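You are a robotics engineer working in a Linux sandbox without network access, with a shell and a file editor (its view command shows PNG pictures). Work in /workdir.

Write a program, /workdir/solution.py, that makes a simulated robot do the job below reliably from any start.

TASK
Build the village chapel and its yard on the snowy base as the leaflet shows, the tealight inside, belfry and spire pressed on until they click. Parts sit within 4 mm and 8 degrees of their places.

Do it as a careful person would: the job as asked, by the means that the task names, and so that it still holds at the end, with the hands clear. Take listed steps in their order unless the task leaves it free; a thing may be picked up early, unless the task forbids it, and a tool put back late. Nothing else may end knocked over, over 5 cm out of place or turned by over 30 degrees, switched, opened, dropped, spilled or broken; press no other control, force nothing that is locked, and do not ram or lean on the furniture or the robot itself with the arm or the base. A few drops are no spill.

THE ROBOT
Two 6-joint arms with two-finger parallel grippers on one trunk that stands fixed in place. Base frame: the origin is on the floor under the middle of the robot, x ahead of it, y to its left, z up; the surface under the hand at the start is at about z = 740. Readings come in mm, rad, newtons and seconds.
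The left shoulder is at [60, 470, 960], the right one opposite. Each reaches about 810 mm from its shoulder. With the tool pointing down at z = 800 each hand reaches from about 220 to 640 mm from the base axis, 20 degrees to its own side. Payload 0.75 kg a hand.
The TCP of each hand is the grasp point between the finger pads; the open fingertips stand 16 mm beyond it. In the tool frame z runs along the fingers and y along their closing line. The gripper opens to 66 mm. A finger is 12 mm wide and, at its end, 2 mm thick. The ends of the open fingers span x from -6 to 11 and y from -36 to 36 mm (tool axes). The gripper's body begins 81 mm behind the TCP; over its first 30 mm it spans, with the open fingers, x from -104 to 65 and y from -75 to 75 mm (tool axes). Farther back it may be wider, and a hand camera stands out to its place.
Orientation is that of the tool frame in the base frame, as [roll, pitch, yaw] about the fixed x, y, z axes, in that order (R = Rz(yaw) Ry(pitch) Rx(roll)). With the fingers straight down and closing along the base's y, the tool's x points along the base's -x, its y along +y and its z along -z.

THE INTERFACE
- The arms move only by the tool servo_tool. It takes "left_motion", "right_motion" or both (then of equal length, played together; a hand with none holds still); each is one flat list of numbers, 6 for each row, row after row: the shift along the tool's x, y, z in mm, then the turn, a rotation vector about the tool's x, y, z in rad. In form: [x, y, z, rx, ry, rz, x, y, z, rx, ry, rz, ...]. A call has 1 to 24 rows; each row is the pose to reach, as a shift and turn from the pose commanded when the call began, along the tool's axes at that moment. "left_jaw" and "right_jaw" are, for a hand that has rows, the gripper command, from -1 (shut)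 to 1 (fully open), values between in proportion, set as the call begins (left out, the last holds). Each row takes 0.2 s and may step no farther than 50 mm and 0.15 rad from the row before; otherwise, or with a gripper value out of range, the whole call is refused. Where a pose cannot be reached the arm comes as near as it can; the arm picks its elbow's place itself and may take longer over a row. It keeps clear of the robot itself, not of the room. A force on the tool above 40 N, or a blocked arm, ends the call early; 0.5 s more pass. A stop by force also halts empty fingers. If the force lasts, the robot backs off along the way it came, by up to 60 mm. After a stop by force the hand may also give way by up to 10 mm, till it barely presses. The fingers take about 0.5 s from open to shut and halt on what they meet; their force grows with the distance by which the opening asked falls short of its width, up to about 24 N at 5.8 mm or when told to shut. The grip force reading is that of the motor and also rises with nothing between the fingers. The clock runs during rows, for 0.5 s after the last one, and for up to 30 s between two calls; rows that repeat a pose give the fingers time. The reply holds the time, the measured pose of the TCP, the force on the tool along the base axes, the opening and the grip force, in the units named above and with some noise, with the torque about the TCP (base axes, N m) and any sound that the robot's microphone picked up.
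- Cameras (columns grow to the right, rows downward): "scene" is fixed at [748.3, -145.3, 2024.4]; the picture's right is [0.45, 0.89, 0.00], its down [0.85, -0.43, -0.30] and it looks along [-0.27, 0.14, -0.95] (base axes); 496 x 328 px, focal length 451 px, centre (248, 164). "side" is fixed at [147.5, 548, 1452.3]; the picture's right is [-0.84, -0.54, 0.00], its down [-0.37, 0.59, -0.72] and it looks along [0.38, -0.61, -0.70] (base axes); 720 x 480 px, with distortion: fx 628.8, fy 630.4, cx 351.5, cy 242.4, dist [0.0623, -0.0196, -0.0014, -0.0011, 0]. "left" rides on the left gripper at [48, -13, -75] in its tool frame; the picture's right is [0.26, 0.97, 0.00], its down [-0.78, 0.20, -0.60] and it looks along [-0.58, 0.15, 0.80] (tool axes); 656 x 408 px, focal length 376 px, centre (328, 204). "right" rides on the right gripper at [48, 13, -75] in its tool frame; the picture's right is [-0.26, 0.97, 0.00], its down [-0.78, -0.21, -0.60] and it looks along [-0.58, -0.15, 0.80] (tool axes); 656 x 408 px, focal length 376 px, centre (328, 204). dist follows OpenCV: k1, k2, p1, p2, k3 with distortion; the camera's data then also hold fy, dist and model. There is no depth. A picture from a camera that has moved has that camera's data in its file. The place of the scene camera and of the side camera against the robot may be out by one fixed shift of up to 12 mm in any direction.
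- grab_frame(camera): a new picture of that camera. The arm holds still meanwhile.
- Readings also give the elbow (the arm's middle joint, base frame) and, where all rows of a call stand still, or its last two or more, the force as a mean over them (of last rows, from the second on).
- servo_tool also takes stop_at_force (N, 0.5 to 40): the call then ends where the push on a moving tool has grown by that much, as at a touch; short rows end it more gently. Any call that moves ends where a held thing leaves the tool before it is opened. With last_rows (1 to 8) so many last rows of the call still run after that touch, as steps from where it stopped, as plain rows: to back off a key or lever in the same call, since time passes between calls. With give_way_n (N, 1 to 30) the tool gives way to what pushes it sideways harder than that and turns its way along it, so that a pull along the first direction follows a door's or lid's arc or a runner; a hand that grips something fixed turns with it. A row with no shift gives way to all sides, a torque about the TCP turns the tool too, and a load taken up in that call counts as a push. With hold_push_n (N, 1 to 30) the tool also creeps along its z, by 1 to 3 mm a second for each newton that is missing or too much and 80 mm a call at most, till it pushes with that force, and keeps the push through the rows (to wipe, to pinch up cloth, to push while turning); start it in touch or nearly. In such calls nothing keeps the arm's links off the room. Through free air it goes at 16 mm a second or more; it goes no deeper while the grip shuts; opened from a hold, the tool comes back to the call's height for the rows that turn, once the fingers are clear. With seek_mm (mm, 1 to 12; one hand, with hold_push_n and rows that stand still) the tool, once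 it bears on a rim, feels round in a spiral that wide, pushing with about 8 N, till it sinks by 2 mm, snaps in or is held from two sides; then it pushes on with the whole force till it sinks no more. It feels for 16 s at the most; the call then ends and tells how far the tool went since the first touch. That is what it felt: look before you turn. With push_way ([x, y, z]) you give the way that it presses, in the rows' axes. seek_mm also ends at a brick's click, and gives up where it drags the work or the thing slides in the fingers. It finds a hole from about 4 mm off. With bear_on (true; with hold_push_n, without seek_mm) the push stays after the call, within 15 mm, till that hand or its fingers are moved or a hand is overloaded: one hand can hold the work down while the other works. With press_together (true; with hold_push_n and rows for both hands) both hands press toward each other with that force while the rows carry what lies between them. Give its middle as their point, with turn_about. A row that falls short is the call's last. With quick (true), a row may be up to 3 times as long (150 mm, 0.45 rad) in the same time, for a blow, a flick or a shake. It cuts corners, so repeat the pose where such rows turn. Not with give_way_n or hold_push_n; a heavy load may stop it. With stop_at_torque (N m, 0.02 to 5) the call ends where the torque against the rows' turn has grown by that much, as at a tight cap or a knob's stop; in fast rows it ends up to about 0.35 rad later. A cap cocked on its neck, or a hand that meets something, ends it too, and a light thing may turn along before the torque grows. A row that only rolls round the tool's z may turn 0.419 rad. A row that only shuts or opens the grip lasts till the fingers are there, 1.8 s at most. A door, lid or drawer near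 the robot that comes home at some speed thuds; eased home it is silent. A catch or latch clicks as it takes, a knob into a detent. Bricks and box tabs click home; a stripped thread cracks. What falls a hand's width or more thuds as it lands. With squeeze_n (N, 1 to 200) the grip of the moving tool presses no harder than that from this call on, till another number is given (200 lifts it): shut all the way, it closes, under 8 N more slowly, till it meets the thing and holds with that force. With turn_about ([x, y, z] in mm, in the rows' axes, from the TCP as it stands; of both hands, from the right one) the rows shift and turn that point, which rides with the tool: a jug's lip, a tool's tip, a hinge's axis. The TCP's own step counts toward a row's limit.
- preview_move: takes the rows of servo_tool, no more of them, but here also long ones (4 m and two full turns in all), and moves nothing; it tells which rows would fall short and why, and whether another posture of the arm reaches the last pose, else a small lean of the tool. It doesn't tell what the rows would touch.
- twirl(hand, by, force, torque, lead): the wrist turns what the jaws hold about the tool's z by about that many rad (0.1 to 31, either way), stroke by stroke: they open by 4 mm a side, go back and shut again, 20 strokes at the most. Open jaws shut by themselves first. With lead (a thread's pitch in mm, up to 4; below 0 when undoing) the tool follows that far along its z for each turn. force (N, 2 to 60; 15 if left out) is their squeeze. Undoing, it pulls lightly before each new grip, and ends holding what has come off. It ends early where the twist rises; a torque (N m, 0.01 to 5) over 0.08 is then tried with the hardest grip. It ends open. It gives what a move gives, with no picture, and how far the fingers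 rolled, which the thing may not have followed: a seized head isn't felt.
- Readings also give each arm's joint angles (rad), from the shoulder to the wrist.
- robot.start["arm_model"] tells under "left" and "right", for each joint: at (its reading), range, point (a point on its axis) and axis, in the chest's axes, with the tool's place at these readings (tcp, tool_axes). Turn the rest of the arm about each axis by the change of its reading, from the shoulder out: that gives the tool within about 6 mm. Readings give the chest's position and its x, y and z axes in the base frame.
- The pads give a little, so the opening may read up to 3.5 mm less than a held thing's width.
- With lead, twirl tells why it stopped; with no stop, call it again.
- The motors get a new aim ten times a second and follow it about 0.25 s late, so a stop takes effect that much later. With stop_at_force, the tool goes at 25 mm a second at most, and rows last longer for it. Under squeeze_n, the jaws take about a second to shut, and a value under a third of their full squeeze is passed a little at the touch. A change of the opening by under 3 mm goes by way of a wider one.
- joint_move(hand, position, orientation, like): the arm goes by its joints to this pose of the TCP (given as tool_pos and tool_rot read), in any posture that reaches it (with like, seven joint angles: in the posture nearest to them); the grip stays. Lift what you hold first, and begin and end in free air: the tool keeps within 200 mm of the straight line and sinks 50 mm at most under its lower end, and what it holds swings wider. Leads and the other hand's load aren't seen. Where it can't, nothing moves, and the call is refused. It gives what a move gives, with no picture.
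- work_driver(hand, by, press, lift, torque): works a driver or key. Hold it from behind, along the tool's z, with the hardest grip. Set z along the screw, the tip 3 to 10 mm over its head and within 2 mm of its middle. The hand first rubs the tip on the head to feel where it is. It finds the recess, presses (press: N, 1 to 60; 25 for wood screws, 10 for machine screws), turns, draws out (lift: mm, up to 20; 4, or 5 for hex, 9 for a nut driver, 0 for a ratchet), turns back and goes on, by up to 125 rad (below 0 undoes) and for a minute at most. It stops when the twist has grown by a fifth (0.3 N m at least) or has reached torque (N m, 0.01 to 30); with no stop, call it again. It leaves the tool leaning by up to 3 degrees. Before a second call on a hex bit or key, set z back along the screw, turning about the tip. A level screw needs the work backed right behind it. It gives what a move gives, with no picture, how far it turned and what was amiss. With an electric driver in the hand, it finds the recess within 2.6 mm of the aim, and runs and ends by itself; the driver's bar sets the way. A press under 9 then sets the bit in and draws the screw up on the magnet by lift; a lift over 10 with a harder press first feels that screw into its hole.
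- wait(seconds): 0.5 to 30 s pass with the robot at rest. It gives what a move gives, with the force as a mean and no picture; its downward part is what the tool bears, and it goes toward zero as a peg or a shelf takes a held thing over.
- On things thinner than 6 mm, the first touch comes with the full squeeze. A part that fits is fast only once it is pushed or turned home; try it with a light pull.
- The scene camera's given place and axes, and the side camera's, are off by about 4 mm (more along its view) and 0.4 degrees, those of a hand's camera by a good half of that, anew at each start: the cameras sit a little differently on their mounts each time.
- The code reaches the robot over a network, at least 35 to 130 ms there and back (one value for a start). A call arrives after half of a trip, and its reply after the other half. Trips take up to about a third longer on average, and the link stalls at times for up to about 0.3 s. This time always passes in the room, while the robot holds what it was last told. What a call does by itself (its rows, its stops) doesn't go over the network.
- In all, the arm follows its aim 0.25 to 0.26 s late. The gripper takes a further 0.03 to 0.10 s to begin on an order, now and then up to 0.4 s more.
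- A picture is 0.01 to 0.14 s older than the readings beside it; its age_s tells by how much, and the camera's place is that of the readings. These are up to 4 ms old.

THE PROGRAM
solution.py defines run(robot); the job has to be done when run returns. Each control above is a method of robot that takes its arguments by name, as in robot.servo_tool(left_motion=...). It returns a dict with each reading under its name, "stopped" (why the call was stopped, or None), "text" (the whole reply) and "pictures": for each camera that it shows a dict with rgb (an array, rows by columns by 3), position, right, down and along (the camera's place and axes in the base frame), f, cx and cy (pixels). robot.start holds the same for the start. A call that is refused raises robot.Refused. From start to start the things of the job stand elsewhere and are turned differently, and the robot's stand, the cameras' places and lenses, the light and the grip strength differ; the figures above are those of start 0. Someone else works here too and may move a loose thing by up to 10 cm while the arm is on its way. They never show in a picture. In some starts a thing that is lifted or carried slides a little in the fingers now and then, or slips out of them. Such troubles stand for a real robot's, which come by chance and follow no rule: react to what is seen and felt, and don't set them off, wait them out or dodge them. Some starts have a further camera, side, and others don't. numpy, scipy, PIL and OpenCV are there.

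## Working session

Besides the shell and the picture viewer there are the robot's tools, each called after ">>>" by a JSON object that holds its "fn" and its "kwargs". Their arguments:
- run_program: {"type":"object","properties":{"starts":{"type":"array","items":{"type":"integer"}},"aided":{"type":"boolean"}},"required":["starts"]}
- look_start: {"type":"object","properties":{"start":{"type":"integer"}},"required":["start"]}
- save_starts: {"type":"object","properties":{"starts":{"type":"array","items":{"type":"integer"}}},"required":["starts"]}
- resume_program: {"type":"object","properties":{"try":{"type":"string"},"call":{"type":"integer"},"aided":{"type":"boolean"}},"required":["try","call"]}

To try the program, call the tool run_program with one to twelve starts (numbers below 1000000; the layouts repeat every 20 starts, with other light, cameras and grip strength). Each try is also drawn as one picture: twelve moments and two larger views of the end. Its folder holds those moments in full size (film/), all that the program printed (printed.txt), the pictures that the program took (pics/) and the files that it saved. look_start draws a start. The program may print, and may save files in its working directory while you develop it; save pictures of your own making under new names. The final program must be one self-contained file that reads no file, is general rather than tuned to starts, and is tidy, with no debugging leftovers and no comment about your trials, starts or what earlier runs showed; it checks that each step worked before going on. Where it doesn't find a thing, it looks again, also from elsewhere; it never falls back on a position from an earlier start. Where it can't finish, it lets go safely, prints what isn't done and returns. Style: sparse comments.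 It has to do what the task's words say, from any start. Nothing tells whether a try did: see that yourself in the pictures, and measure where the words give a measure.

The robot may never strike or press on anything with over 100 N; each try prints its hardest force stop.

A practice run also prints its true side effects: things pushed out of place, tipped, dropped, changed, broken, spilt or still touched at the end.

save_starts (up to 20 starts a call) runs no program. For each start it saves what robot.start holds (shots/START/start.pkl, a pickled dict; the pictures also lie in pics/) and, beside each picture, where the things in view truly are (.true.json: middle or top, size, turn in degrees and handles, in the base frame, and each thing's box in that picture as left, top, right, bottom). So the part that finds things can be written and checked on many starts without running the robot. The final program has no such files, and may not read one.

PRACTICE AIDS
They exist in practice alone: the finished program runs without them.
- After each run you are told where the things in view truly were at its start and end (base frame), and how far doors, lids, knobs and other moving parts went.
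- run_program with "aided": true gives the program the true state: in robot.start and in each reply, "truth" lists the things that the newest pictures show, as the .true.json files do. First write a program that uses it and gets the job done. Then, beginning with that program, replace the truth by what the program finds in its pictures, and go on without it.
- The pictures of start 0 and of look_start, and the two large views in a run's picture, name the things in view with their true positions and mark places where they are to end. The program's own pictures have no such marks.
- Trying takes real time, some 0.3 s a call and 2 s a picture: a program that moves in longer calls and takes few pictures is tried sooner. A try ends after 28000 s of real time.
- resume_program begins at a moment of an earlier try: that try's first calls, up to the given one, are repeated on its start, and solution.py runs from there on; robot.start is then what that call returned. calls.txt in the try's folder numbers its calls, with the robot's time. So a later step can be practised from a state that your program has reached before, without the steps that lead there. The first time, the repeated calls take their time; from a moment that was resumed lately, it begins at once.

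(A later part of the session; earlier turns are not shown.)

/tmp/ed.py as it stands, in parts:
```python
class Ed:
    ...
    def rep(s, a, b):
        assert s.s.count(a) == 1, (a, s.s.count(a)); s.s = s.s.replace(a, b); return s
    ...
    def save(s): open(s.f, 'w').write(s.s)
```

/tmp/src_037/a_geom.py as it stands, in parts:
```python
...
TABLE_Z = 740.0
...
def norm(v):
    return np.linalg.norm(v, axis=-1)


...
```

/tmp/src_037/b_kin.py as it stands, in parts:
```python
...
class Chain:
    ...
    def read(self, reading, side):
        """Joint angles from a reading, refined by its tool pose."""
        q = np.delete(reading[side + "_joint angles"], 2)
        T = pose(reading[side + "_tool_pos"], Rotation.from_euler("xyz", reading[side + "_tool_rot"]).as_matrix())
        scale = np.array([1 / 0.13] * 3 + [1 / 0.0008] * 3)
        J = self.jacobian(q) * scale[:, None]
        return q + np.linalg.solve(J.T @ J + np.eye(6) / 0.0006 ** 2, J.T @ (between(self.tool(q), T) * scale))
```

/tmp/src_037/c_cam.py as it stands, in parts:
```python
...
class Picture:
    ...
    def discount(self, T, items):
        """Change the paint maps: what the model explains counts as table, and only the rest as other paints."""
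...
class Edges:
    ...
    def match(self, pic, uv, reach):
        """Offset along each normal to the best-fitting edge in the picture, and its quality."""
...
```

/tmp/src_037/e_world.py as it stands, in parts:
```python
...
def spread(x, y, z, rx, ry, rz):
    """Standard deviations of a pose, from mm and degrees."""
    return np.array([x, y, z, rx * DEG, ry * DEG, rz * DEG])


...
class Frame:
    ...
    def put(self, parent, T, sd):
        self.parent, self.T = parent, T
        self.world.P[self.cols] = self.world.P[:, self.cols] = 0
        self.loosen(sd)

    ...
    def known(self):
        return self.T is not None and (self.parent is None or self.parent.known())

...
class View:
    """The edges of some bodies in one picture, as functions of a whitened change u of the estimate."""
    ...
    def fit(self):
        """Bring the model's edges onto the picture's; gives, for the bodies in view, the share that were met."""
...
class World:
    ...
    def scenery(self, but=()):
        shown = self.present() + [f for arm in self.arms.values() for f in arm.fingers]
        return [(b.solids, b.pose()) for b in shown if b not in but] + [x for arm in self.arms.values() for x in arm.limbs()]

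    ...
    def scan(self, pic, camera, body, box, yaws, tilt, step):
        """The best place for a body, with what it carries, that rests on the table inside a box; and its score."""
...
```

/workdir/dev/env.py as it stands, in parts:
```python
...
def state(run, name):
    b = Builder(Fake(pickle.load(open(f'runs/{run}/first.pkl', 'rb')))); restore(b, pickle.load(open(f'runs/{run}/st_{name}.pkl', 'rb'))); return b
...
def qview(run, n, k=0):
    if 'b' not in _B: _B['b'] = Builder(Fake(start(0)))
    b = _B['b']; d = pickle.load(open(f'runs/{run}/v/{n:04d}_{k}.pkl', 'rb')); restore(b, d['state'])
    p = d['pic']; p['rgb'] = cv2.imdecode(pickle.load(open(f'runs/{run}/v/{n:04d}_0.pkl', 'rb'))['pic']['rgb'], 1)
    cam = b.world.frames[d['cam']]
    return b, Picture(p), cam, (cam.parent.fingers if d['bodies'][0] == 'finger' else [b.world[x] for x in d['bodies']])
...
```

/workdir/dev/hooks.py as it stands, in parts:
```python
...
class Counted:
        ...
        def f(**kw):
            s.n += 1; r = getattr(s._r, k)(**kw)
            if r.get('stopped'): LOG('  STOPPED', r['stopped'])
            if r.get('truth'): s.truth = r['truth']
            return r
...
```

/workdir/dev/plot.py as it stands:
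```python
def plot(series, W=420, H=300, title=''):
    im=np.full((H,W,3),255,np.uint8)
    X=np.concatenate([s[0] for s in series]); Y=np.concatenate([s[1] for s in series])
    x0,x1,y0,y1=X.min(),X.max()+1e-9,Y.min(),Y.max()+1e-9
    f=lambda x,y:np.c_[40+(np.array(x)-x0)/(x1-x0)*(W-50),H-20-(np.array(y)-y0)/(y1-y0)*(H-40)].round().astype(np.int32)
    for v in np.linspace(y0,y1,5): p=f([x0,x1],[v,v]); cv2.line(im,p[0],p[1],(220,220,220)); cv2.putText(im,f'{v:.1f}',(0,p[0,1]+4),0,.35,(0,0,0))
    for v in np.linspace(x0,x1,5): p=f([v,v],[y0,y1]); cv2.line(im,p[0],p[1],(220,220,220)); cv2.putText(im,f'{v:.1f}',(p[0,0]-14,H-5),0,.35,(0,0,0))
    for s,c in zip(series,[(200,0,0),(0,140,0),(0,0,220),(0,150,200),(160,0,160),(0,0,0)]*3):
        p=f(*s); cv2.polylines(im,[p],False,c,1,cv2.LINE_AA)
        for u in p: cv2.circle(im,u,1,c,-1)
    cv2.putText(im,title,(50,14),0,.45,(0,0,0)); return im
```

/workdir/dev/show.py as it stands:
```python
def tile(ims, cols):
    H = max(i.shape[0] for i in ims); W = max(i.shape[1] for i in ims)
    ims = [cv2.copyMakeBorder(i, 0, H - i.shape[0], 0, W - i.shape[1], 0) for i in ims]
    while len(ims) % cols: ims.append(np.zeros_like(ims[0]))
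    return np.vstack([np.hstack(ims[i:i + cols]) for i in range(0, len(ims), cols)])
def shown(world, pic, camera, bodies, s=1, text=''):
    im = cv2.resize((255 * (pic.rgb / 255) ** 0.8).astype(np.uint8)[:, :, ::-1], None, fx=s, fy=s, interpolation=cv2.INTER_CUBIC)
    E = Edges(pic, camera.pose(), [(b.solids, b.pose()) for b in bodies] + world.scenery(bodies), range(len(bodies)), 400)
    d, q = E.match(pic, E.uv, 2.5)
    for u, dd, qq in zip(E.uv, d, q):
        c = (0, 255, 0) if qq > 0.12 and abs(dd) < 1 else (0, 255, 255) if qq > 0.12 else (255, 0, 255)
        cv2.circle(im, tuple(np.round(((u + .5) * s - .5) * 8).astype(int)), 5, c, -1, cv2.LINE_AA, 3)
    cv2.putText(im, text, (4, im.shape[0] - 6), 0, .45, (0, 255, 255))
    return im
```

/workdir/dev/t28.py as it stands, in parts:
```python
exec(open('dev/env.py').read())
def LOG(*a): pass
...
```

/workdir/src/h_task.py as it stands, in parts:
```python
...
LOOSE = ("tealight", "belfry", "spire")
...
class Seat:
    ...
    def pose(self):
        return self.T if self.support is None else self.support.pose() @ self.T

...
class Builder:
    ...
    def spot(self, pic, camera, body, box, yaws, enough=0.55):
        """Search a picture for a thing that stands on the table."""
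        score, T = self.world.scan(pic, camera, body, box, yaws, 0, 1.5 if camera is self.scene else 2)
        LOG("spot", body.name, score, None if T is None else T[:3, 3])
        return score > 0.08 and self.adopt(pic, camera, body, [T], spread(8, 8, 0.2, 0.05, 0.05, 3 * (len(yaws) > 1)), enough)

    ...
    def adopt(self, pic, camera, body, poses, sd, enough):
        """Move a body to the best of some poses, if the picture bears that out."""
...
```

```bash
cd /workdir; a=$(grep -n "PLAN wall 2" runs/039_start75/log.txt | head -1 | cut -d: -f1); b=$(grep -n "PLACED wall 2" runs/039_start75/log.txt | cut -d: -f1); sed -n "${a},${b}p" runs/039_start75/log.txt | grep -E "PLAN|peck|seat|PLACED|NOTE" | cut -c1-130; a=$(grep -n "PLAN wall 2" runs/039_start80/log.txt | head -1 | cut -d: -f1); b=$(grep -n "PLACED wall 2" runs/039_start80/log.txt | cut -d: -f1); sed -n "${a},${b}p" runs/039_start80/log.txt | grep -E "PLAN|peck|seat|PLACED|NOTE" | cut -c1-130;  awk -F'[][ ]' '$2>=28 && $2<=63' runs/039_start80/log.txt | grep -E "spot|tealight" | cut -c1-150
```

```text
[189 237s] PLAN wall 2 left 2.15 base [-57.  25.   0.] [-49.   0.  52.] 5 25
[192 240s] PLAN wall 2 left 2.15 base [-57.  25.   0.] [-49.   0.  52.] 5 25
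[212 261s] peck 0 [ 0.52  0.38 72.2  -0.21  0.02  0.15] [0. 0.]
[214 263s] peck 1 [-0.16 -1.27 80.53 -0.61 -0.28  0.04] [-0.46  0.04]
[218 266s] peck 2 [ 0.4  -0.77 78.38 -0.54 -0.51 -0.22] [-0.53  0.43]
[220 268s] peck 3 [ 0.38 -1.57 79.01 -0.73 -0.38  0.2 ] [-0.69  0.99]
[222 270s] peck 4 [-0.49  2.35 70.35 -0.16 -0.19  0.18] [-0.88  1.38]
[226 274s] peck 5 [-0.48 -0.48 74.21 -0.29 -0.35 -0.11] [-0.92  0.77]
[232 280s] peck 0 [-0.79  0.82 46.61 -0.43 -0.38  0.32] [-0.92  0.77]
[234 282s] peck 1 [-0.66  1.06 43.46 -0.09 -0.14  0.01] [-0.08  1.03]
[238 286s] peck 2 [-0.42  0.49 38.5   0.48  0.06  0.33] [-0.76  0.13]
[244 294s] peck 0 [ 0.48 -3.76 40.09 -0.57 -0.27 -0.05] [-0.76  0.13]
[246 296s] peck 1 [-2.59  1.91 37.81 -0.36 -0.3   0.2 ] [-1.15  0.89]
[250 301s] peck 2 [-0.33 -0.21 39.88 -0.42 -0.24  0.14] [-0.7   0.39]
[252 304s] peck 3 [ 0.86  2.52 36.81 -0.06  0.08  0.16] [0.42 1.15]
[254 307s] peck 4 [-0.46  1.04 36.27 -0.25 -0.    0.21] [0.45 0.88]
[258 311s] peck 5 [-1.22  0.02 37.28  0.09 -0.58  0.01] [-0.91 -0.04]
[260 314s] peck 6 [ 0.33  0.57 37.13 -0.3  -0.14  0.3 ] [0.56 0.72]
[262 317s] peck 7 [-0.54  0.53 39.64 -0.56 -0.28  0.18] [-1.04 -0.04]
[266 322s] peck 8 [-0.53  0.05 37.57 -0.01  0.05  0.26] [-1.08 -0.55]
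[268 325s] peck 9 [ 0.98 -1.6  38.71  0.18  0.11  0.12] [ 0.77 -0.33]
[270 329s] peck 10 [ 3.27 -1.53 41.71 -0.67 -0.22  0.41] [0.56 0.12]
[274 334s] peck 11 [ 1.21  0.41 37.43 -0.03  0.12  0.28] [0.11 0.43]
[282 347s] peck 0 [-0.71 -0.24 70.26 -0.06  0.04 -0.04] [0. 0.]
[288 353s] peck 0 [ 0.65  1.52 39.89  0.27 -0.16  0.06] [0. 0.]
[294 360s] peck 0 [ 0.48  0.6  34.78  0.11 -0.11  0.06] [0. 0.]
[297 365s] seat [ 0.61  0.54 -0.41  0.01 -0.23  0.2 ] [-0.7 -0.4  5.2] 
[300 368s] seated [ 0.76  0.39 -0.47  0.02 -0.03  0.14]
[304 374s] PLACED wall 2 [True, None] [ 0.57  0.06 -0.62 -0.15  0.13  0.04]
[202 254s] PLAN wall 2 left 1.88 base [-57.  25.   0.] [22.  0. 54.] 5 25
[205 258s] PLAN wall 2 left 1.87 base [-57.  25.   0.] [22.  0. 54.] 5 25
[225 282s] peck 0 [ 0.84 -1.27 74.47 -0.26 -0.47 -0.22] [0. 0.]
[231 289s] peck 0 [ 0.92  0.18 39.6  -0.12  0.1   0.  ] [0. 0.]
[233 292s] peck 1 [ 1.92 -0.58 43.59 -0.24 -0.29 -0.11] [-0.63  0.04]
[237 296s] peck 2 [ 1.85 -0.35 43.99 -0.2  -0.63 -0.08] [-1.25  0.21]
[243 304s] peck 0 [ 0.08 -0.83 37.75 -0.16 -0.05 -0.44] [-1.25  0.21]
[245 307s] peck 1 [ 0.02 -0.25 35.04 -0.16 -0.2  -0.03] [-1.42  0.51]
[249 312s] peck 2 [-0.32  0.86 33.57  0.13  0.01  0.06] [-1.86  0.52]
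[252 318s] seat [ 1.68 -0.1   2.81 -0.01 -0.35 -0.1 ] [2.2 0.3 1.9] 
[253 319s] seat [ 1.48 -0.18 -0.67  0.   -0.57 -0.06] [ 0.3 -0.8  5.6] 
[256 323s] seated [ 1.03 -1.43  5.16 -0.09  0.34 -0.2 ]
[263 336s] peck 0 [ 1.44 -0.88 72.23 -0.16 -0.29 -0.26] [0. 0.]
[265 338s] peck 1 [ 0.29 -0.63 72.14 -0.15 -0.13  0.03] [-0.34  0.21]
[269 342s] peck 2 [ 0.48  0.46 72.77 -0.12 -0.33 -0.13] [-0.58  0.41]
[275 350s] peck 0 [ 0.57  0.48 40.51  0.03 -0.14 -0.12] [-0.58  0.41]
[277 353s] peck 1 [ 0.65 -0.48 42.95  0.06 -0.    0.15] [-0.82  0.42]
[282 360s] peck 2 [-1.72  0.14 40.85  0.06 -0.07 -0.04] [-1.4   0.49]
[288 368s] peck 0 [-1.18  0.06 35.46 -0.02 -0.14 -0.28] [-1.4   0.49]
[290 371s] peck 1 [-0.78  0.64 36.46 -0.02 -0.02 -0.23] [-0.89  0.91]
[293 377s] seat [ 0.51  0.3  -0.42  0.03 -0.23 -0.03] [-0.9  1.1  3. ] 
[296 380s] seated [ 1.17 -0.2   1.99  0.01 -0.29 -0.15]
[300 385s] PLACED wall 2 [True, None] [ 0.33  0.15 -0.71  0.05 -0.   -0.54]
[29 49s] spot tealight 0.27977833 [ 460.07 -187.01  740.  ]
[29 49s]   view 29_0 right tealight:9/64 |u| 0.7 moved [-1.21  5.81  0.04  0.02  0.   -0.  ]
[31 51s] spot tealight 0.13245812 [ 459.52 -184.51  740.  ]
[31 51s]   view 31_0 right tealight:15/38 |u| 0.5 moved [ 3.63 -2.48  0.   -0.01 -0.01  0.  ]
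[34 54s] spot tealight 0.09189113 [237.28  49.44 740.  ]
[34 54s]   view 34_0 left tealight:29/108 |u| 0.2 moved [-0.72 -1.06  0.02 -0.01 -0.    0.  ]
[36 56s] spot tealight 0.09851612 [473.14  99.42 740.  ]
[36 56s]   view 36_0 left tealight:12/82 |u| 0.5 moved [ 3.24 -2.28  0.09 -0.   -0.   -0.01]
[39 59s] spot tealight 0.24501038 [ 459.38 -191.03  740.  ]
[39 59s]   view 39_0 right tealight:19/42 |u| 0.6 moved [ 3.11  3.73 -0.01  0.01 -0.01  0.  ]
[42 63s] spot tealight 0.13292015 [636.06  98.82 740.  ]
[42 63s]   view 42_0 left tealight:24/99 |u| 0.2 moved [-1.46  0.29 -0.02  0.    0.    0.01]
[62 93s] spot tealight 0.49720243 [ 306.7 -255.   740. ]
[62 93s]   view 62_0 right tealight:117/132 |u| 0.3 moved [ 0.43  0.71  0.22 -0.01  0.05  0.01]
[62 93s] PLAN tealight right 2.28 base [-20.  25. -11.] [ 0.  0. 19.] 36 30
```

```bash
cd /workdir; awk -F'[][ ]' '$2>=22 && $2<=30' runs/039_start80/log.txt | grep -E "spot|view|move" | cut -c1-130; ls runs/039_start80/v | grep jpg | head -24 | tr '\n' ' '; python - <<'E'
import cv2,glob,numpy as np
fs=[sorted(glob.glob(f'/workdir/runs/039_start80/v/{n:04d}_*.jpg')) for n in (26,27,28,29,62)]
ims=[cv2.imread(f[0]) for f in fs if f]
ims=[ims[0],ims[-1]]
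cv2.imwrite('/workdir/view/m.png',np.hstack(ims))
E
```

```text
[22 41s]   move right True at [559.5 -32.6 889.4] miss [ 1.1  -0.29  0.85] dq [-3. -2.  1.  3. -5. -1.] F [-7.2 -7.6 -0.1] gap 66.
[23 41s]   view 23_0 right base:220/220 strip:4/8 roof:7/9 |u| 1.8 moved [-0.28 -0.07 -0.41 -0.2   0.06  0.24]
[25 44s]   move right True at [ 397.4 -447.7 1154.1] miss [ 0.22  0.58 -0.96] dq [ 3.  1.  3. -2. -2.  1.] F [3.9 1.  2.6] gap 66.
[26 45s]   move right True at [ 326.3 -264.1 1022.4] miss [ 0.77 -0.94  1.49] dq [ 1. -3. -4. -7.  2.  3.] F [0.1 0.4 1.6] gap 66.
[27 46s] spot tealight 0.46236408 [ 464.54 -182.41  740.  ]
[27 46s]   view 27_0 right tealight:52/131 |u| 0.1 moved [-0.3   0.28 -0.1  -0.   -0.01 -0.  ]
[27 46s] spot belfry 0.44753876 [ 460.61 -184.37  740.  ]
[27 46s]   view 27_1 right belfry:100/130 |u| 0.4 moved [0.04 0.49 0.48 0.04 0.01 0.01]
[27 47s] spot spire 0.39644647 [ 403.3  -270.33  740.  ]
[27 47s]   view 27_2 right spire:27/34 |u| 0.0 moved [-0.    0.24 -0.    0.    0.   -0.  ]
[28 48s]   move right True at [ 444.1 -235.9  973.1] miss [-0.45  1.31  0.49] dq [ 4. -1. -1. -2. -1. -0.] F [-4.7 -2.2 -0.7] gap 
[29 49s] spot tealight 0.27977833 [ 460.07 -187.01  740.  ]
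[29 49s]   view 29_0 right tealight:9/64 |u| 0.7 moved [-1.21  5.81  0.04  0.02  0.   -0.  ]
[30 50s]   move right True at [ 345.  -162.2  970.3] miss [ 1.03 -1.14 -1.51] dq [-2.  2.  2. -3. -2.  2.] F [ 0.8 -1.2  1.1] gap 
0000_0.jpg 0000_1.jpg 0005_0.jpg 0005_1.jpg 0005_2.jpg 0005_3.jpg 0005_4.jpg 0007_0.jpg 0009_0.jpg 0011_0.jpg 0013_0.jpg 0016_0.jpg 0016_1.jpg 0019_0.jpg 0021_0.jpg 0023_0.jpg 0027_0.jpg 0027_1.jpg 0027_2.jpg 0029_0.jpg 0031_0.jpg 0034_0.jpg 0036_0.jpg 0039_0.jpg 
```

View /workdir/view/m.png

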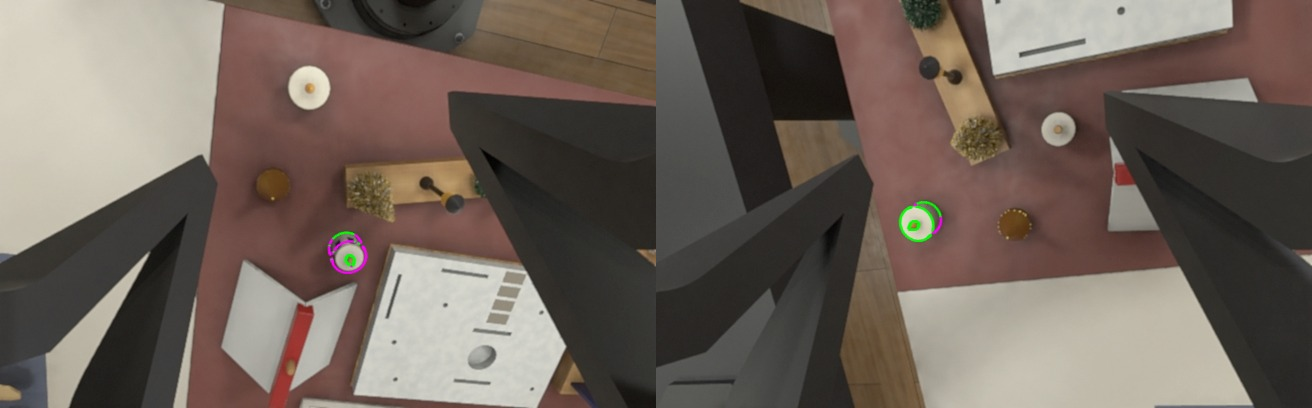

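```bash
cd /workdir; cat src/c_cam.py; grep -h "spot tealight\|spot belfry\|spot spire" runs/03[3-9]_*/log.txt | awk '{gsub(/\[/,"",$1); if ($1<60) print $4}' | sort | uniq -c; ls -d runs/03[3-9]_* | wc -l
```

```text
# ---------------------------------------------------------------- pictures

PAINTS = [  # usual colour, and the spread of its red/green, blue/green and brightness, in logarithms
    ((128, 128, 128), (1, 1, 1)),
    ((30, 30, 30), (0.1, 0.1, 0.5)),
    ((98, 61, 53), (0.11, 0.07, 0.4)),
    ((175, 172, 160), (0.06, 0.07, 0.28)),
    ((58, 56, 51), (0.08, 0.08, 0.5)),
    ((116, 108, 91), (0.06, 0.07, 0.27)),
    ((130, 95, 57), (0.1, 0.13, 0.5)),
    ((42, 41, 56), (0.09, 0.16, 0.45)),
    ((135, 100, 38), (0.11, 0.26, 0.45)),
    ((135, 128, 114), (0.07, 0.08, 0.42)),
    ((110, 35, 30), (0.25, 0.1, 0.4)),
    ((28, 26, 23), (0.1, 0.09, 0.48)),
    ((33, 42, 28), (0.15, 0.13, 0.5)),
    ((83, 66, 35), (0.09, 0.19, 0.52)),
    ((103, 99, 90), (0.07, 0.07, 0.36)),
    ((108, 97, 83), (0.09, 0.09, 0.45)),
    ((160, 152, 134), (0.06, 0.07, 0.35)),
    ((24, 22, 19), (0.09, 0.1, 0.55))]
(ANY, HIDDEN, TABLE, SNOW, HOLE, STONE, WOOD, BLUE, GOLD, WHITE, RED, BLACK, GREEN, TINSEL, SHADE, WAX, PAPER,
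 FINGER) = range(len(PAINTS))


def log_colour(rgb):
    L = np.log(np.maximum(rgb, 0) + 12.0)
    return np.stack([L[..., 0] - L[..., 1], L[..., 2] - L[..., 1], L.mean(-1)], -1)


PAINT_MEAN = log_colour(np.array([rgb for rgb, _ in PAINTS], float))
PAINT_SPREAD = np.array([spread for _, spread in PAINTS])


class Picture:
    def __init__(self, data):
        rgb, self.f, self.c = data["rgb"], float(data["f"]), np.array([data["cx"], data["cy"]], float) - 0.5
        if data.get("dist") is not None:
            K = np.array([[self.f, 0, self.c[0]], [0, data.get("fy", self.f), self.c[1]], [0, 0, 1]])
            plain = K.copy()
            plain[1, 1] = self.f
            rgb = cv2.undistort(np.ascontiguousarray(rgb), K, np.array(data["dist"], float), None, plain)
        self.rgb = np.ascontiguousarray(rgb, np.float32)
        self.soft = cv2.GaussianBlur(self.rgb, (0, 0), 2.0)
        self.size = np.array(rgb.shape[1::-1])
        u, _, v = np.linalg.svd(np.array([data["right"], data["down"], data["along"]], float).T)
        self.T = pose(data["position"], u @ v)
        self.cast, self.maps = np.zeros(3), {}

    def project(self, Xc):
        return self.f * Xc[..., :2] / np.maximum(Xc[..., 2:], 1e-3) + self.c

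    def rays(self, uv):
        return np.c_[(uv - self.c) / self.f, np.ones(len(uv))]

    def sample(self, uv, soft):
        x, y = np.moveaxis(uv.astype(np.float32), -1, 0)
        return np.where(soft[:, None, None], *(cv2.remap(rgb, x, y, cv2.INTER_LINEAR, borderMode=cv2.BORDER_REPLICATE)
                                               for rgb in (self.soft, self.rgb)))

    def within(self, uv, rim=3):
        return ((uv > rim) & (uv < self.size - 1 - rim)).all(-1)

    def trace(self, T, items, uv):
        """Depth, paint, item and face that the model shows at these pixels of a camera at T."""
        D = self.rays(uv)
        down = D @ T[2, :3]
        depth = np.where(down < -1e-3, (TABLE_Z - T[2, 3]) / np.minimum(down, -1e-3), 1e5)
        x, y = T[:2, 3:] + T[:2, :3] @ D.T * depth
        paint = np.where((x > 250) & (x < 800) & (y > -320) & (y < 275), TABLE, ANY)
        item, face = np.full(len(uv), -1), np.zeros(len(uv), int)
        back = inv(T)
        for i, (solids, where) in enumerate(items):
            for j, solid in enumerate(solids):
                M = back @ where @ solid.frame
                box = apply(M, solid.box)
                if box[:, 2].max() < 5:
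                    continue
                k = np.arange(len(uv))
                if box[:, 2].min() > 1:
                    box = self.project(box)
                    k = np.flatnonzero(((uv >= box.min(0)) & (uv <= box.max(0))).all(1))
                if len(k):
                    t, p, f = solid.cast(-M[:3, 3] @ M[:3, :3], D[k] @ M[:3, :3])
                    hit = t < depth[k]
                    k = k[hit]
                    depth[k], paint[k], item[k], face[k] = t[hit], p[hit], i, f[hit] + 100 * j
        return depth, paint, item, face

    def likeness(self, rgb, paint):
        """From 0 to 1: how well these colours go with these paints."""
        d = (log_colour(rgb) - self.cast - PAINT_MEAN[paint]) / PAINT_SPREAD[paint]
        return np.where(paint == ANY, 0.5, (1 + (d * d).sum(-1) / 6) ** -2.5)

    def paint_map(self, paint):
        if paint not in self.maps:
            like = self.likeness(cv2.GaussianBlur(self.rgb, (0, 0), 1.0), np.array(paint)) ** 0.5
            self.maps[paint] = np.pad(like.astype(np.float32)[1:-1, 1:-1], 1)
        return self.maps[paint]

    def discount(self, T, items):
        """Change the paint maps: what the model explains counts as table, and only the rest as other paints."""
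        xs, ys = (np.arange(0, n, 4) + 1.5 for n in self.size)
        paints = self.trace(T, items, lattice(xs, ys))[1].reshape(len(xs), -1).T
        paints[paints == ANY] = TABLE
        masks = {p: cv2.dilate(np.float32(paints == p), np.ones((3, 3))) for p in np.unique(paints)}
        usual = np.max([cv2.resize(mask, tuple(self.size)) * np.maximum(self.paint_map(p), p in (HIDDEN, PAPER))
                        for p, mask in masks.items()], 0)
        self.maps = {p: usual if p in (ANY, TABLE) else self.paint_map(p) * (1 - usual) for p in range(len(PAINTS))}


class Edges:
    """The model's edge points that a camera should see, with the paints on their two sides."""

    def __init__(self, pic, T, items, wanted, most=260):
        back = inv(T)
        X, way, owner = [np.zeros((0, 3))], [np.zeros((0, 3))], [np.zeros(0, int)]
        for i in wanted:
            solids, where = items[i]
            for solid in solids:
                x, w = solid.edges(apply(inv(where @ solid.frame), T[:3, 3]))
                X.append(apply(solid.frame, x))
                way.append(w @ solid.frame[:3, :3].T)
                owner.append(np.full(len(x), i))
        X, way, owner = np.vstack(X), np.vstack(way), np.concatenate(owner)
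        M = np.array([back @ where for _, where in items])[owner]
        Xc = np.einsum("nij,nj->ni", M[:, :3, :3], X) + M[:, :3, 3]
        uv = pic.project(Xc)
        t = pic.project(Xc + 0.1 * np.einsum("nij,nj->ni", M[:, :3, :3], way)) - uv
        k = np.flatnonzero((Xc[:, 2] > 25) & pic.within(uv) & (norm(t) * Xc[:, 2] > 0.025 * pic.f))
        k = k[pic.trace(T, items, uv[k])[0] > Xc[k, 2] - 0.7]
        n = t[k, ::-1] * [-1, 1] / norm(t[k])[:, None]
        depth, paint, item, face = (a.reshape(4, -1) for a in pic.trace(
            T, items, np.vstack([uv[k] + s * n for s in (-0.6, 0.6, -2.2, 2.2)])))
        good = (paint[0] == paint[2]) & (paint[1] == paint[3]) & (paint != HIDDEN).all(0)
        own = item[:2] == owner[k]
        good &= (own | (depth[:2] > Xc[k, 2] - 3)).all(0) & own.any(0)
        crease = paint[0] == paint[1]
        good &= ~crease | (((face[0] != face[1]) | (item[0] != item[1])) & (face[0] == face[2]) & (face[1] == face[3]))
        for i in wanted:
            mine = np.flatnonzero(good & (owner[k] == i))
            if len(mine) > most:
                good[mine] = False
                good[mine[np.linspace(0, len(mine) - 1, most).astype(int)]] = True
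        self.index = k = k[good]
        self.X, self.owner, self.uv = X[k], owner[k], uv[k]
        self.paint, self.crease = paint[:2, good], crease[good]
        self.bristly = np.isin(self.paint, (GREEN, TINSEL)).any(0)
        self.grain = np.maximum(1, 0.55 * pic.f / Xc[k, 2] * self.bristly)  # pixels that count as one
        self.n, self.across = n[good] * self.grain[:, None], n[good] / self.grain[:, None]

    def match(self, pic, uv, reach):
        """Offset along each normal to the best-fitting edge in the picture, and its quality."""
        if not len(uv):
            return np.zeros(0), np.zeros(0)
        half = int(np.ceil(2 * np.max(reach))) + 5
        s = np.arange(-half, half + 1) / 2
        line = uv[:, None] + s[:, None] * self.n[:, None]
        side = (self.n[:, ::-1] * [0.8, -0.8])[:, None]
        rgb = sum(pic.sample(line + i * side, self.grain > 1.7) for i in (-1, 0, 1)) / 3
        step = norm(rgb[:, 6:-4] - rgb[:, 4:-6])
        wide = norm(rgb[:, 7:-3] - rgb[:, 3:-7])
        slope = step + 0.5 * wide
        lo, hi = rgb[:, 1:-9], rgb[:, 9:-1]
        contrast = norm(hi - lo) / (norm(hi + lo) / 2 + 30)
        a, b = self.paint[:, :, None]
        right = pic.likeness(lo, a) * pic.likeness(hi, b)
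        wrong = pic.likeness(lo, b) * pic.likeness(hi, a)
        quality = right ** 0.35 * np.minimum(2 * right / (right + wrong + 1e-9), 1) * contrast / (contrast + 0.12)
        peak = np.zeros(slope.shape, bool)
        peak[:, 1:-1] = (slope[:, 1:-1] >= slope[:, :-2]) & (slope[:, 1:-1] > slope[:, 2:]) & (slope[:, 1:-1] > 7)
        peak &= slope > 0.6 * cv2.dilate(slope, np.ones((1, 9), np.uint8))
        s = s[5:-5] / np.reshape(reach, (-1, 1))
        j = np.argmax(quality * peak * (abs(s) <= 1) * (1 - 0.5 * s * s), 1)
        i = np.arange(len(j))
        found = quality[i, j] * peak[i, j]
        j = np.clip(j, 1, slope.shape[1] - 2)
        y0, y1, y2 = slope[i, j - 1], slope[i, j], slope[i, j + 1]
        return (j + 5 - half + np.clip(0.5 * (y0 - y2) / (y0 - 2 * y1 + y2 - 1e-9), -1, 1)) / 2, found

    def agreement(self, pic, Xc, ways, grid, gap=2.2):
        """How well the paints change across the edges, for each shift of the points by grid times ways."""
        k = np.flatnonzero(~self.crease)
        k = k[np.linspace(0, len(k) - 1, min(len(k), 130)).astype(int)]
        score, grid = np.zeros(len(grid), np.float32), grid.astype(np.float32)
        for i in k:
            uv = pic.project(grid @ ways[i].T.astype(np.float32) + Xc[i].astype(np.float32))
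            (x0, y0), (x1, y1) = (np.clip(uv + 0.5 + s * gap * self.n[i], 0, pic.size - 1).astype(int).T for s in (-1, 1))
            a, b = (pic.paint_map(p) for p in self.paint[:, i])
            score += np.maximum(a[y0, x0] * b[y1, x1] - b[y0, x0] * a[y1, x1], 0)
        return score / max(len(k), 1)
     56 belfry
     47 spire
     53 tealight
42
```

```bash
cd /workdir; cat > dev/t29.py <<'E'
exec(open('dev/env.py').read())
def LOG(*a): pass
rows = []
for d in sorted(glob.glob('runs/03[6-9]_*')):
    run = d[5:]
    ls = [l for l in open(d + '/log.txt') if 'spot tealight' in l]
    n = int(re.match(r'\[(\d+)', ls[0])[1])
    if not os.path.exists(f'{d}/v/{n:04d}_0.pkl'): print(run, 'no view'); continue
    end = state(run, 'found'); true = {k: end.world[k].pose() for k in LOOSE if end.world[k].known()}
    out = []
    for mode in (0, 1):
        b, pic, cam, _ = qview(run, n); w = b.world
        for k in LOOSE: w[k].put(None, None, np.zeros(6))
        box = ((250, 510), (-335, -95)); s = ''
        for k in LOOSE * (1 + mode):
            if w[k].known(): continue
            if mode: pic.discount(cam.pose(), w.scenery([w[k]]))
            score, T = w.scan(pic, cam, w[k], box, (0,), 0, 2); pic.maps.clear()
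            ok = score > 0.08 and b.adopt(pic, cam, w[k], [T], spread(8, 8, .2, .05, .05, 0), 0.55)
            s += f'{k[0]}{score:.2f}' + ('+' if ok else '-') + ('!' if ok and k in true and norm((w[k].pose() - true[k])[:2, 3]) > 10 else '') + ' '
        out.append(s)
    # wrong pairings
    s = ''
    for k, o in (('tealight', 'belfry'), ('belfry', 'tealight')):
        if o in true:
            b, pic, cam, _ = qview(run, n); w = b.world
            for x in LOOSE: w[x].put(None, None, np.zeros(6))
            w[k].put(None, true[o], spread(8, 8, .2, .05, .05, 0)); s += f' {k[0]}@{o[0]} {View(w, pic, cam, [w[k]]).fit().get(w[k], 0):.2f}'
    print(run, '|', out[0], '|', out[1], '|', s)
E
python dev/t29.py
```

```text
036_start40 | t0.45- b0.44+ s0.47+  | t0.34+! b0.32+ s0.45+  |  t@b 0.37 b@t 0.75
036_start41 | t0.33+ b0.39+ s0.37+  | t0.27+ b0.26+ s0.36+  |  t@b 0.36 b@t 0.33
036_start42 | t0.48+ b0.49+ s0.52+  | t0.40+ b0.37+ s0.50+  |  t@b 0.39 b@t 0.30
036_start43 | t0.55+ b0.58+ s0.50+  | t0.44+ b0.39+ s0.48+  |  t@b 0.39 b@t 0.34
036_start46 | t0.42+ b0.47+ s0.44+  | t0.31+ b0.34+ s0.42+  |  t@b 0.39 b@t 0.37
036_start47 | t0.53+ b0.51+ s0.50+  | t0.40+ b0.36+ s0.47+  |  t@b 0.32 b@t 0.37
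036_start49 | t0.52+ b0.49+ s0.41+  | t0.40+ b0.35+ s0.39+  |  t@b 0.45 b@t 0.42
036_start51 | t0.52+ b0.43+ s0.38+  | t0.41+ b0.32+ s0.38+  |  t@b 0.31 b@t 0.33
036_start53 | t0.42+ b0.41+ s0.49+  | t0.32+ b0.31+ s0.47+  |  t@b 0.38 b@t 0.35
036_start55 | t0.45+ b0.57+ s0.42+  | t0.33+ b0.40+ s0.41+  |  t@b 0.40 b@t 0.32
036_start57 | t0.33+ b0.39+ s0.33+  | t0.26+ b0.28+ s0.32+  |  t@b 0.40 b@t 0.31
036_start59 | t0.50+ b0.47+ s0.40+  | t0.38+ b0.35+ s0.39+  |  t@b 0.37 b@t 0.35
037_start46 | t0.41+ b0.47+ s0.46+  | t0.30+ b0.35+ s0.45+  |  t@b 0.37 b@t 0.35
037_start48 | t0.45+ b0.54+ s0.29+  | t0.34+ b0.37+ s0.28+  |  t@b 0.35 b@t 0.35
037_start52 | t0.52+ b0.47+ s0.45+  | t0.40+ b0.35+ s0.43+  |  t@b 0.36 b@t 0.55
037_start60 | t0.43+ b0.45+ s0.41+  | t0.34+ b0.32+ s0.40+  |  t@b 0.40 b@t 0.39
037_start65 | t0.43+ b0.48+ s0.37+  | t0.36+ b0.36+ s0.37+  |  t@b 0.40 b@t 0.28
037_start66 | t0.53+ b0.47+ s0.51+  | t0.40+ b0.36+ s0.49+  |  t@b 0.34 b@t 0.25
037_start69 | t0.49+ b0.51+ s0.49+  | t0.39+ b0.37+ s0.47+  |  t@b 0.44 b@t 0.29
037_start70 | t0.41+ b0.55+ s0.53+  | t0.32+ b0.42+ s0.50+  |  t@b 0.41 b@t 0.28
038_start69 | t0.50+ b0.51+ s0.52+  | t0.40+ b0.37+ s0.50+  |  t@b 0.39 b@t 0.39
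038_start71 | t0.54+ b0.40+ s0.34+  | t0.43+ b0.30+ s0.34+  |  t@b 0.39 b@t 0.29
038_start72 | t0.52+ b0.48+ s0.45+  | t0.40+ b0.36+ s0.43+  |  t@b 0.32 b@t 0.35
038_start73 | t0.55+ b0.49+ s0.31+  | t0.40+ b0.36+ s0.30+  |  t@b 0.37 b@t 0.41
038_start74 | t0.46+ b0.47+ s0.44+  | t0.37+ b0.34+ s0.43+  |  t@b 0.30 b@t 0.35
038_start75 | t0.48+ b0.56+ s0.45+  | t0.37+ b0.43+ s0.43+  |  t@b 0.38 b@t 0.29
038_start76 | t0.52+ b0.60+ s0.32+  | t0.41+ b0.41+ s0.31+  |  t@b 0.37 b@t 0.27
038_start77 | t0.55+ b0.55+ s0.41+  | t0.43+ b0.39+ s0.39+  |  t@b 0.40 b@t 0.38
039_start69 | t0.48+ b0.52+ s0.51+  | t0.38+ b0.38+ s0.50+  |  t@b 0.41 b@t 0.47
039_start75 | t0.49+ b0.56+ s0.45+  | t0.39+ b0.42+ s0.43+  |  t@b 0.36 b@t 0.32
039_start78 | t0.41+ b0.43+ s0.47+  | t0.33+ b0.31+ s0.44+  |  t@b 0.38 b@t 0.30
039_start79 | t0.45+ b0.39+ s0.45+  | t0.36+ b0.30+ s0.44+  |  t@b 0.43 b@t 0.29
039_start80 | t0.46- b0.45+ s0.40+  | t0.34+ b0.34+ s0.40+  |  t@b 0.39
039_start81 | t0.45+ b0.57+ s0.40+  | t0.36+ b0.39+ s0.39+  |  t@b 0.41 b@t 0.36
```

```bash
cd /workdir; python - <<'E'
exec(open('dev/ed.py').read())
Ed('src/h_task.py').rep('''        score, T = self.world.scan(pic, camera, body, box, yaws, 0, 1.5 if camera is self.scene else 2)
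''','''        if body.name in LOOSE:
            pic.discount(camera.pose(), self.world.scenery([body]))
        score, T = self.world.scan(pic, camera, body, box, yaws, 0, 1.5 if camera is self.scene else 2)
        pic.maps.clear()
''').save()
E
cat > dev/t30.py <<'E'
exec(open('dev/env.py').read())
def LOG(*a): pass
# later searches for loose things (moved by someone)
for d in sorted(glob.glob('runs/03[3-9]_*')):
    run = d[5:]
    for l in open(d + '/log.txt'):
        m = re.match(r'\[(\d+) \d+s\] spot (tealight|belfry|spire) ([\d.]+) \[(.*)\]', l)
        if m and int(m[1]) > 45 and os.path.exists(f'{d}/v/{int(m[1]):04d}_0.pkl'):
            b, pic, cam, _ = qview(run, int(m[1])); w = b.world; x, y, _ = map(float, m[4].split())
            p = cam.pose(); c = p[:3, 3] + p[:3, 2] * (TABLE_Z - p[2, 3]) / p[2, 2]
            w[m[2]].put(None, None, np.zeros(6))
            ok = b.spot(pic, cam, w[m[2]], ((c[0] - 130, c[0] + 130), (c[1] - 120, c[1] + 120)), (0,))
            print(run, m[1], m[2], m[3][:4], round(x), round(y), ok, w[m[2]].pose()[:2, 3].round() if ok else '')
E
python dev/t30.py
```

```text
035_start31 274 belfry 0.11 395 109 False 
035_start31 276 belfry 0.10 395 108 False 
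035_start31 278 belfry 0.10 413 230 False 
035_start31 281 belfry 0.09 233 -174 False 
035_start31 284 belfry 0.08 560 110 False 
035_start31 287 belfry 0.22 489 -263 False 
035_start31 289 belfry 0.14 559 -124 False 
035_start31 291 belfry 0.18 469 -268 False 
035_start31 302 belfry 0.12 268 175 False 
035_start31 304 belfry 0.10 298 157 False 
035_start31 306 belfry 0.09 374 232 False 
035_start31 309 belfry 0.09 214 -185 False 
035_start31 312 belfry 0.08 560 111 False 
035_start31 315 belfry 0.22 470 -269 False 
035_start31 317 belfry 0.15 556 -126 False 
035_start31 319 belfry 0.18 479 -265 False 
035_start31 408 spire 0.30 478 -190 False 
035_start31 410 spire 0.28 477 -190 False 
035_start31 412 spire 0.30 478 -187 False 
035_start31 414 spire 0.30 480 -188 True [ 480. -189.]
035_start31 420 spire 0.38 479 -189 True [ 480. -189.]
036_start40 50 tealight 0.27 456 -188 True [ 306. -255.]
036_start40 52 tealight 0.26 454 -190 False 
036_start40 54 tealight 0.46 305 -253 True [ 305. -254.]
036_start46 53 tealight 0.41 409 -213 True [ 409. -213.]
036_start55 358 spire 0.47 549 -297 True [ 550. -297.]
039_start79 309 spire 0.53 482 -245 True [ 482. -245.]
039_start80 62 tealight 0.49 307 -255 True [ 307. -254.]
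```

```bash
cd /workdir; grep -H "LOST" runs/*/log.txt | sed 's/runs\///; s/\/log.txt//' | cut -c1-90 | head -40; ls -d runs/* | cut -c6-8 | uniq -c | awk '{printf "%s:%s ", $2, $1}'; grep -H "thud" runs/*/log.txt | sed 's/runs\///; s/\/log.txt//' | cut -c1-70 | head -20
```

```text
023_start14:[474 673s] LOST tree 2 [409.16 -64.45 832.59]
023_start18:[349 492s] LOST tree 1 [427.49  38.07 881.49]
031_start63:[353 269s] LOST tree 1 [497.34  92.19 859.65]
031_start63:[542 563s] LOST tree 2 [442.96 -51.77 828.05]
031_start63:[636 699s] LOST tall tree [ 443.28 -100.53  834.41]
031_start63:[772 922s] LOST lantern [391.98 -10.5  791.08]
031_start63:[826 994s] LOST snowman [449.66  -1.2  801.64]
034_start31:[230 182s] LOST roof [561.43 -79.84 883.67]
035_start31:[261 44s] LOST belfry [441.32 -29.31 925.55]
035_start31:[400 361s] LOST spire [476.7  -67.59 932.17]
035_start31:[446 424s] LOST spire [501.86  12.67 910.08]
020:1 021:4 022:6 023:12 024:1 025:1 026:1 027:12 028:8 029:8 030:4 031:1 032:1 033:6 034:1 035:1 036:12 037:8 038:8 039:6 023_start14:[473 672s]   text ['heard: thud', 'stopped in row 15 (righ
023_start18:[348 492s]   text ['heard: thud', 'stopped in row 6 (left 
035_start31:[260 44s]   text ['heard: thud'] {'heard': 'thud'}
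035_start31:[399 361s]   text ['heard: thud'] {'heard': 'thud'}
```

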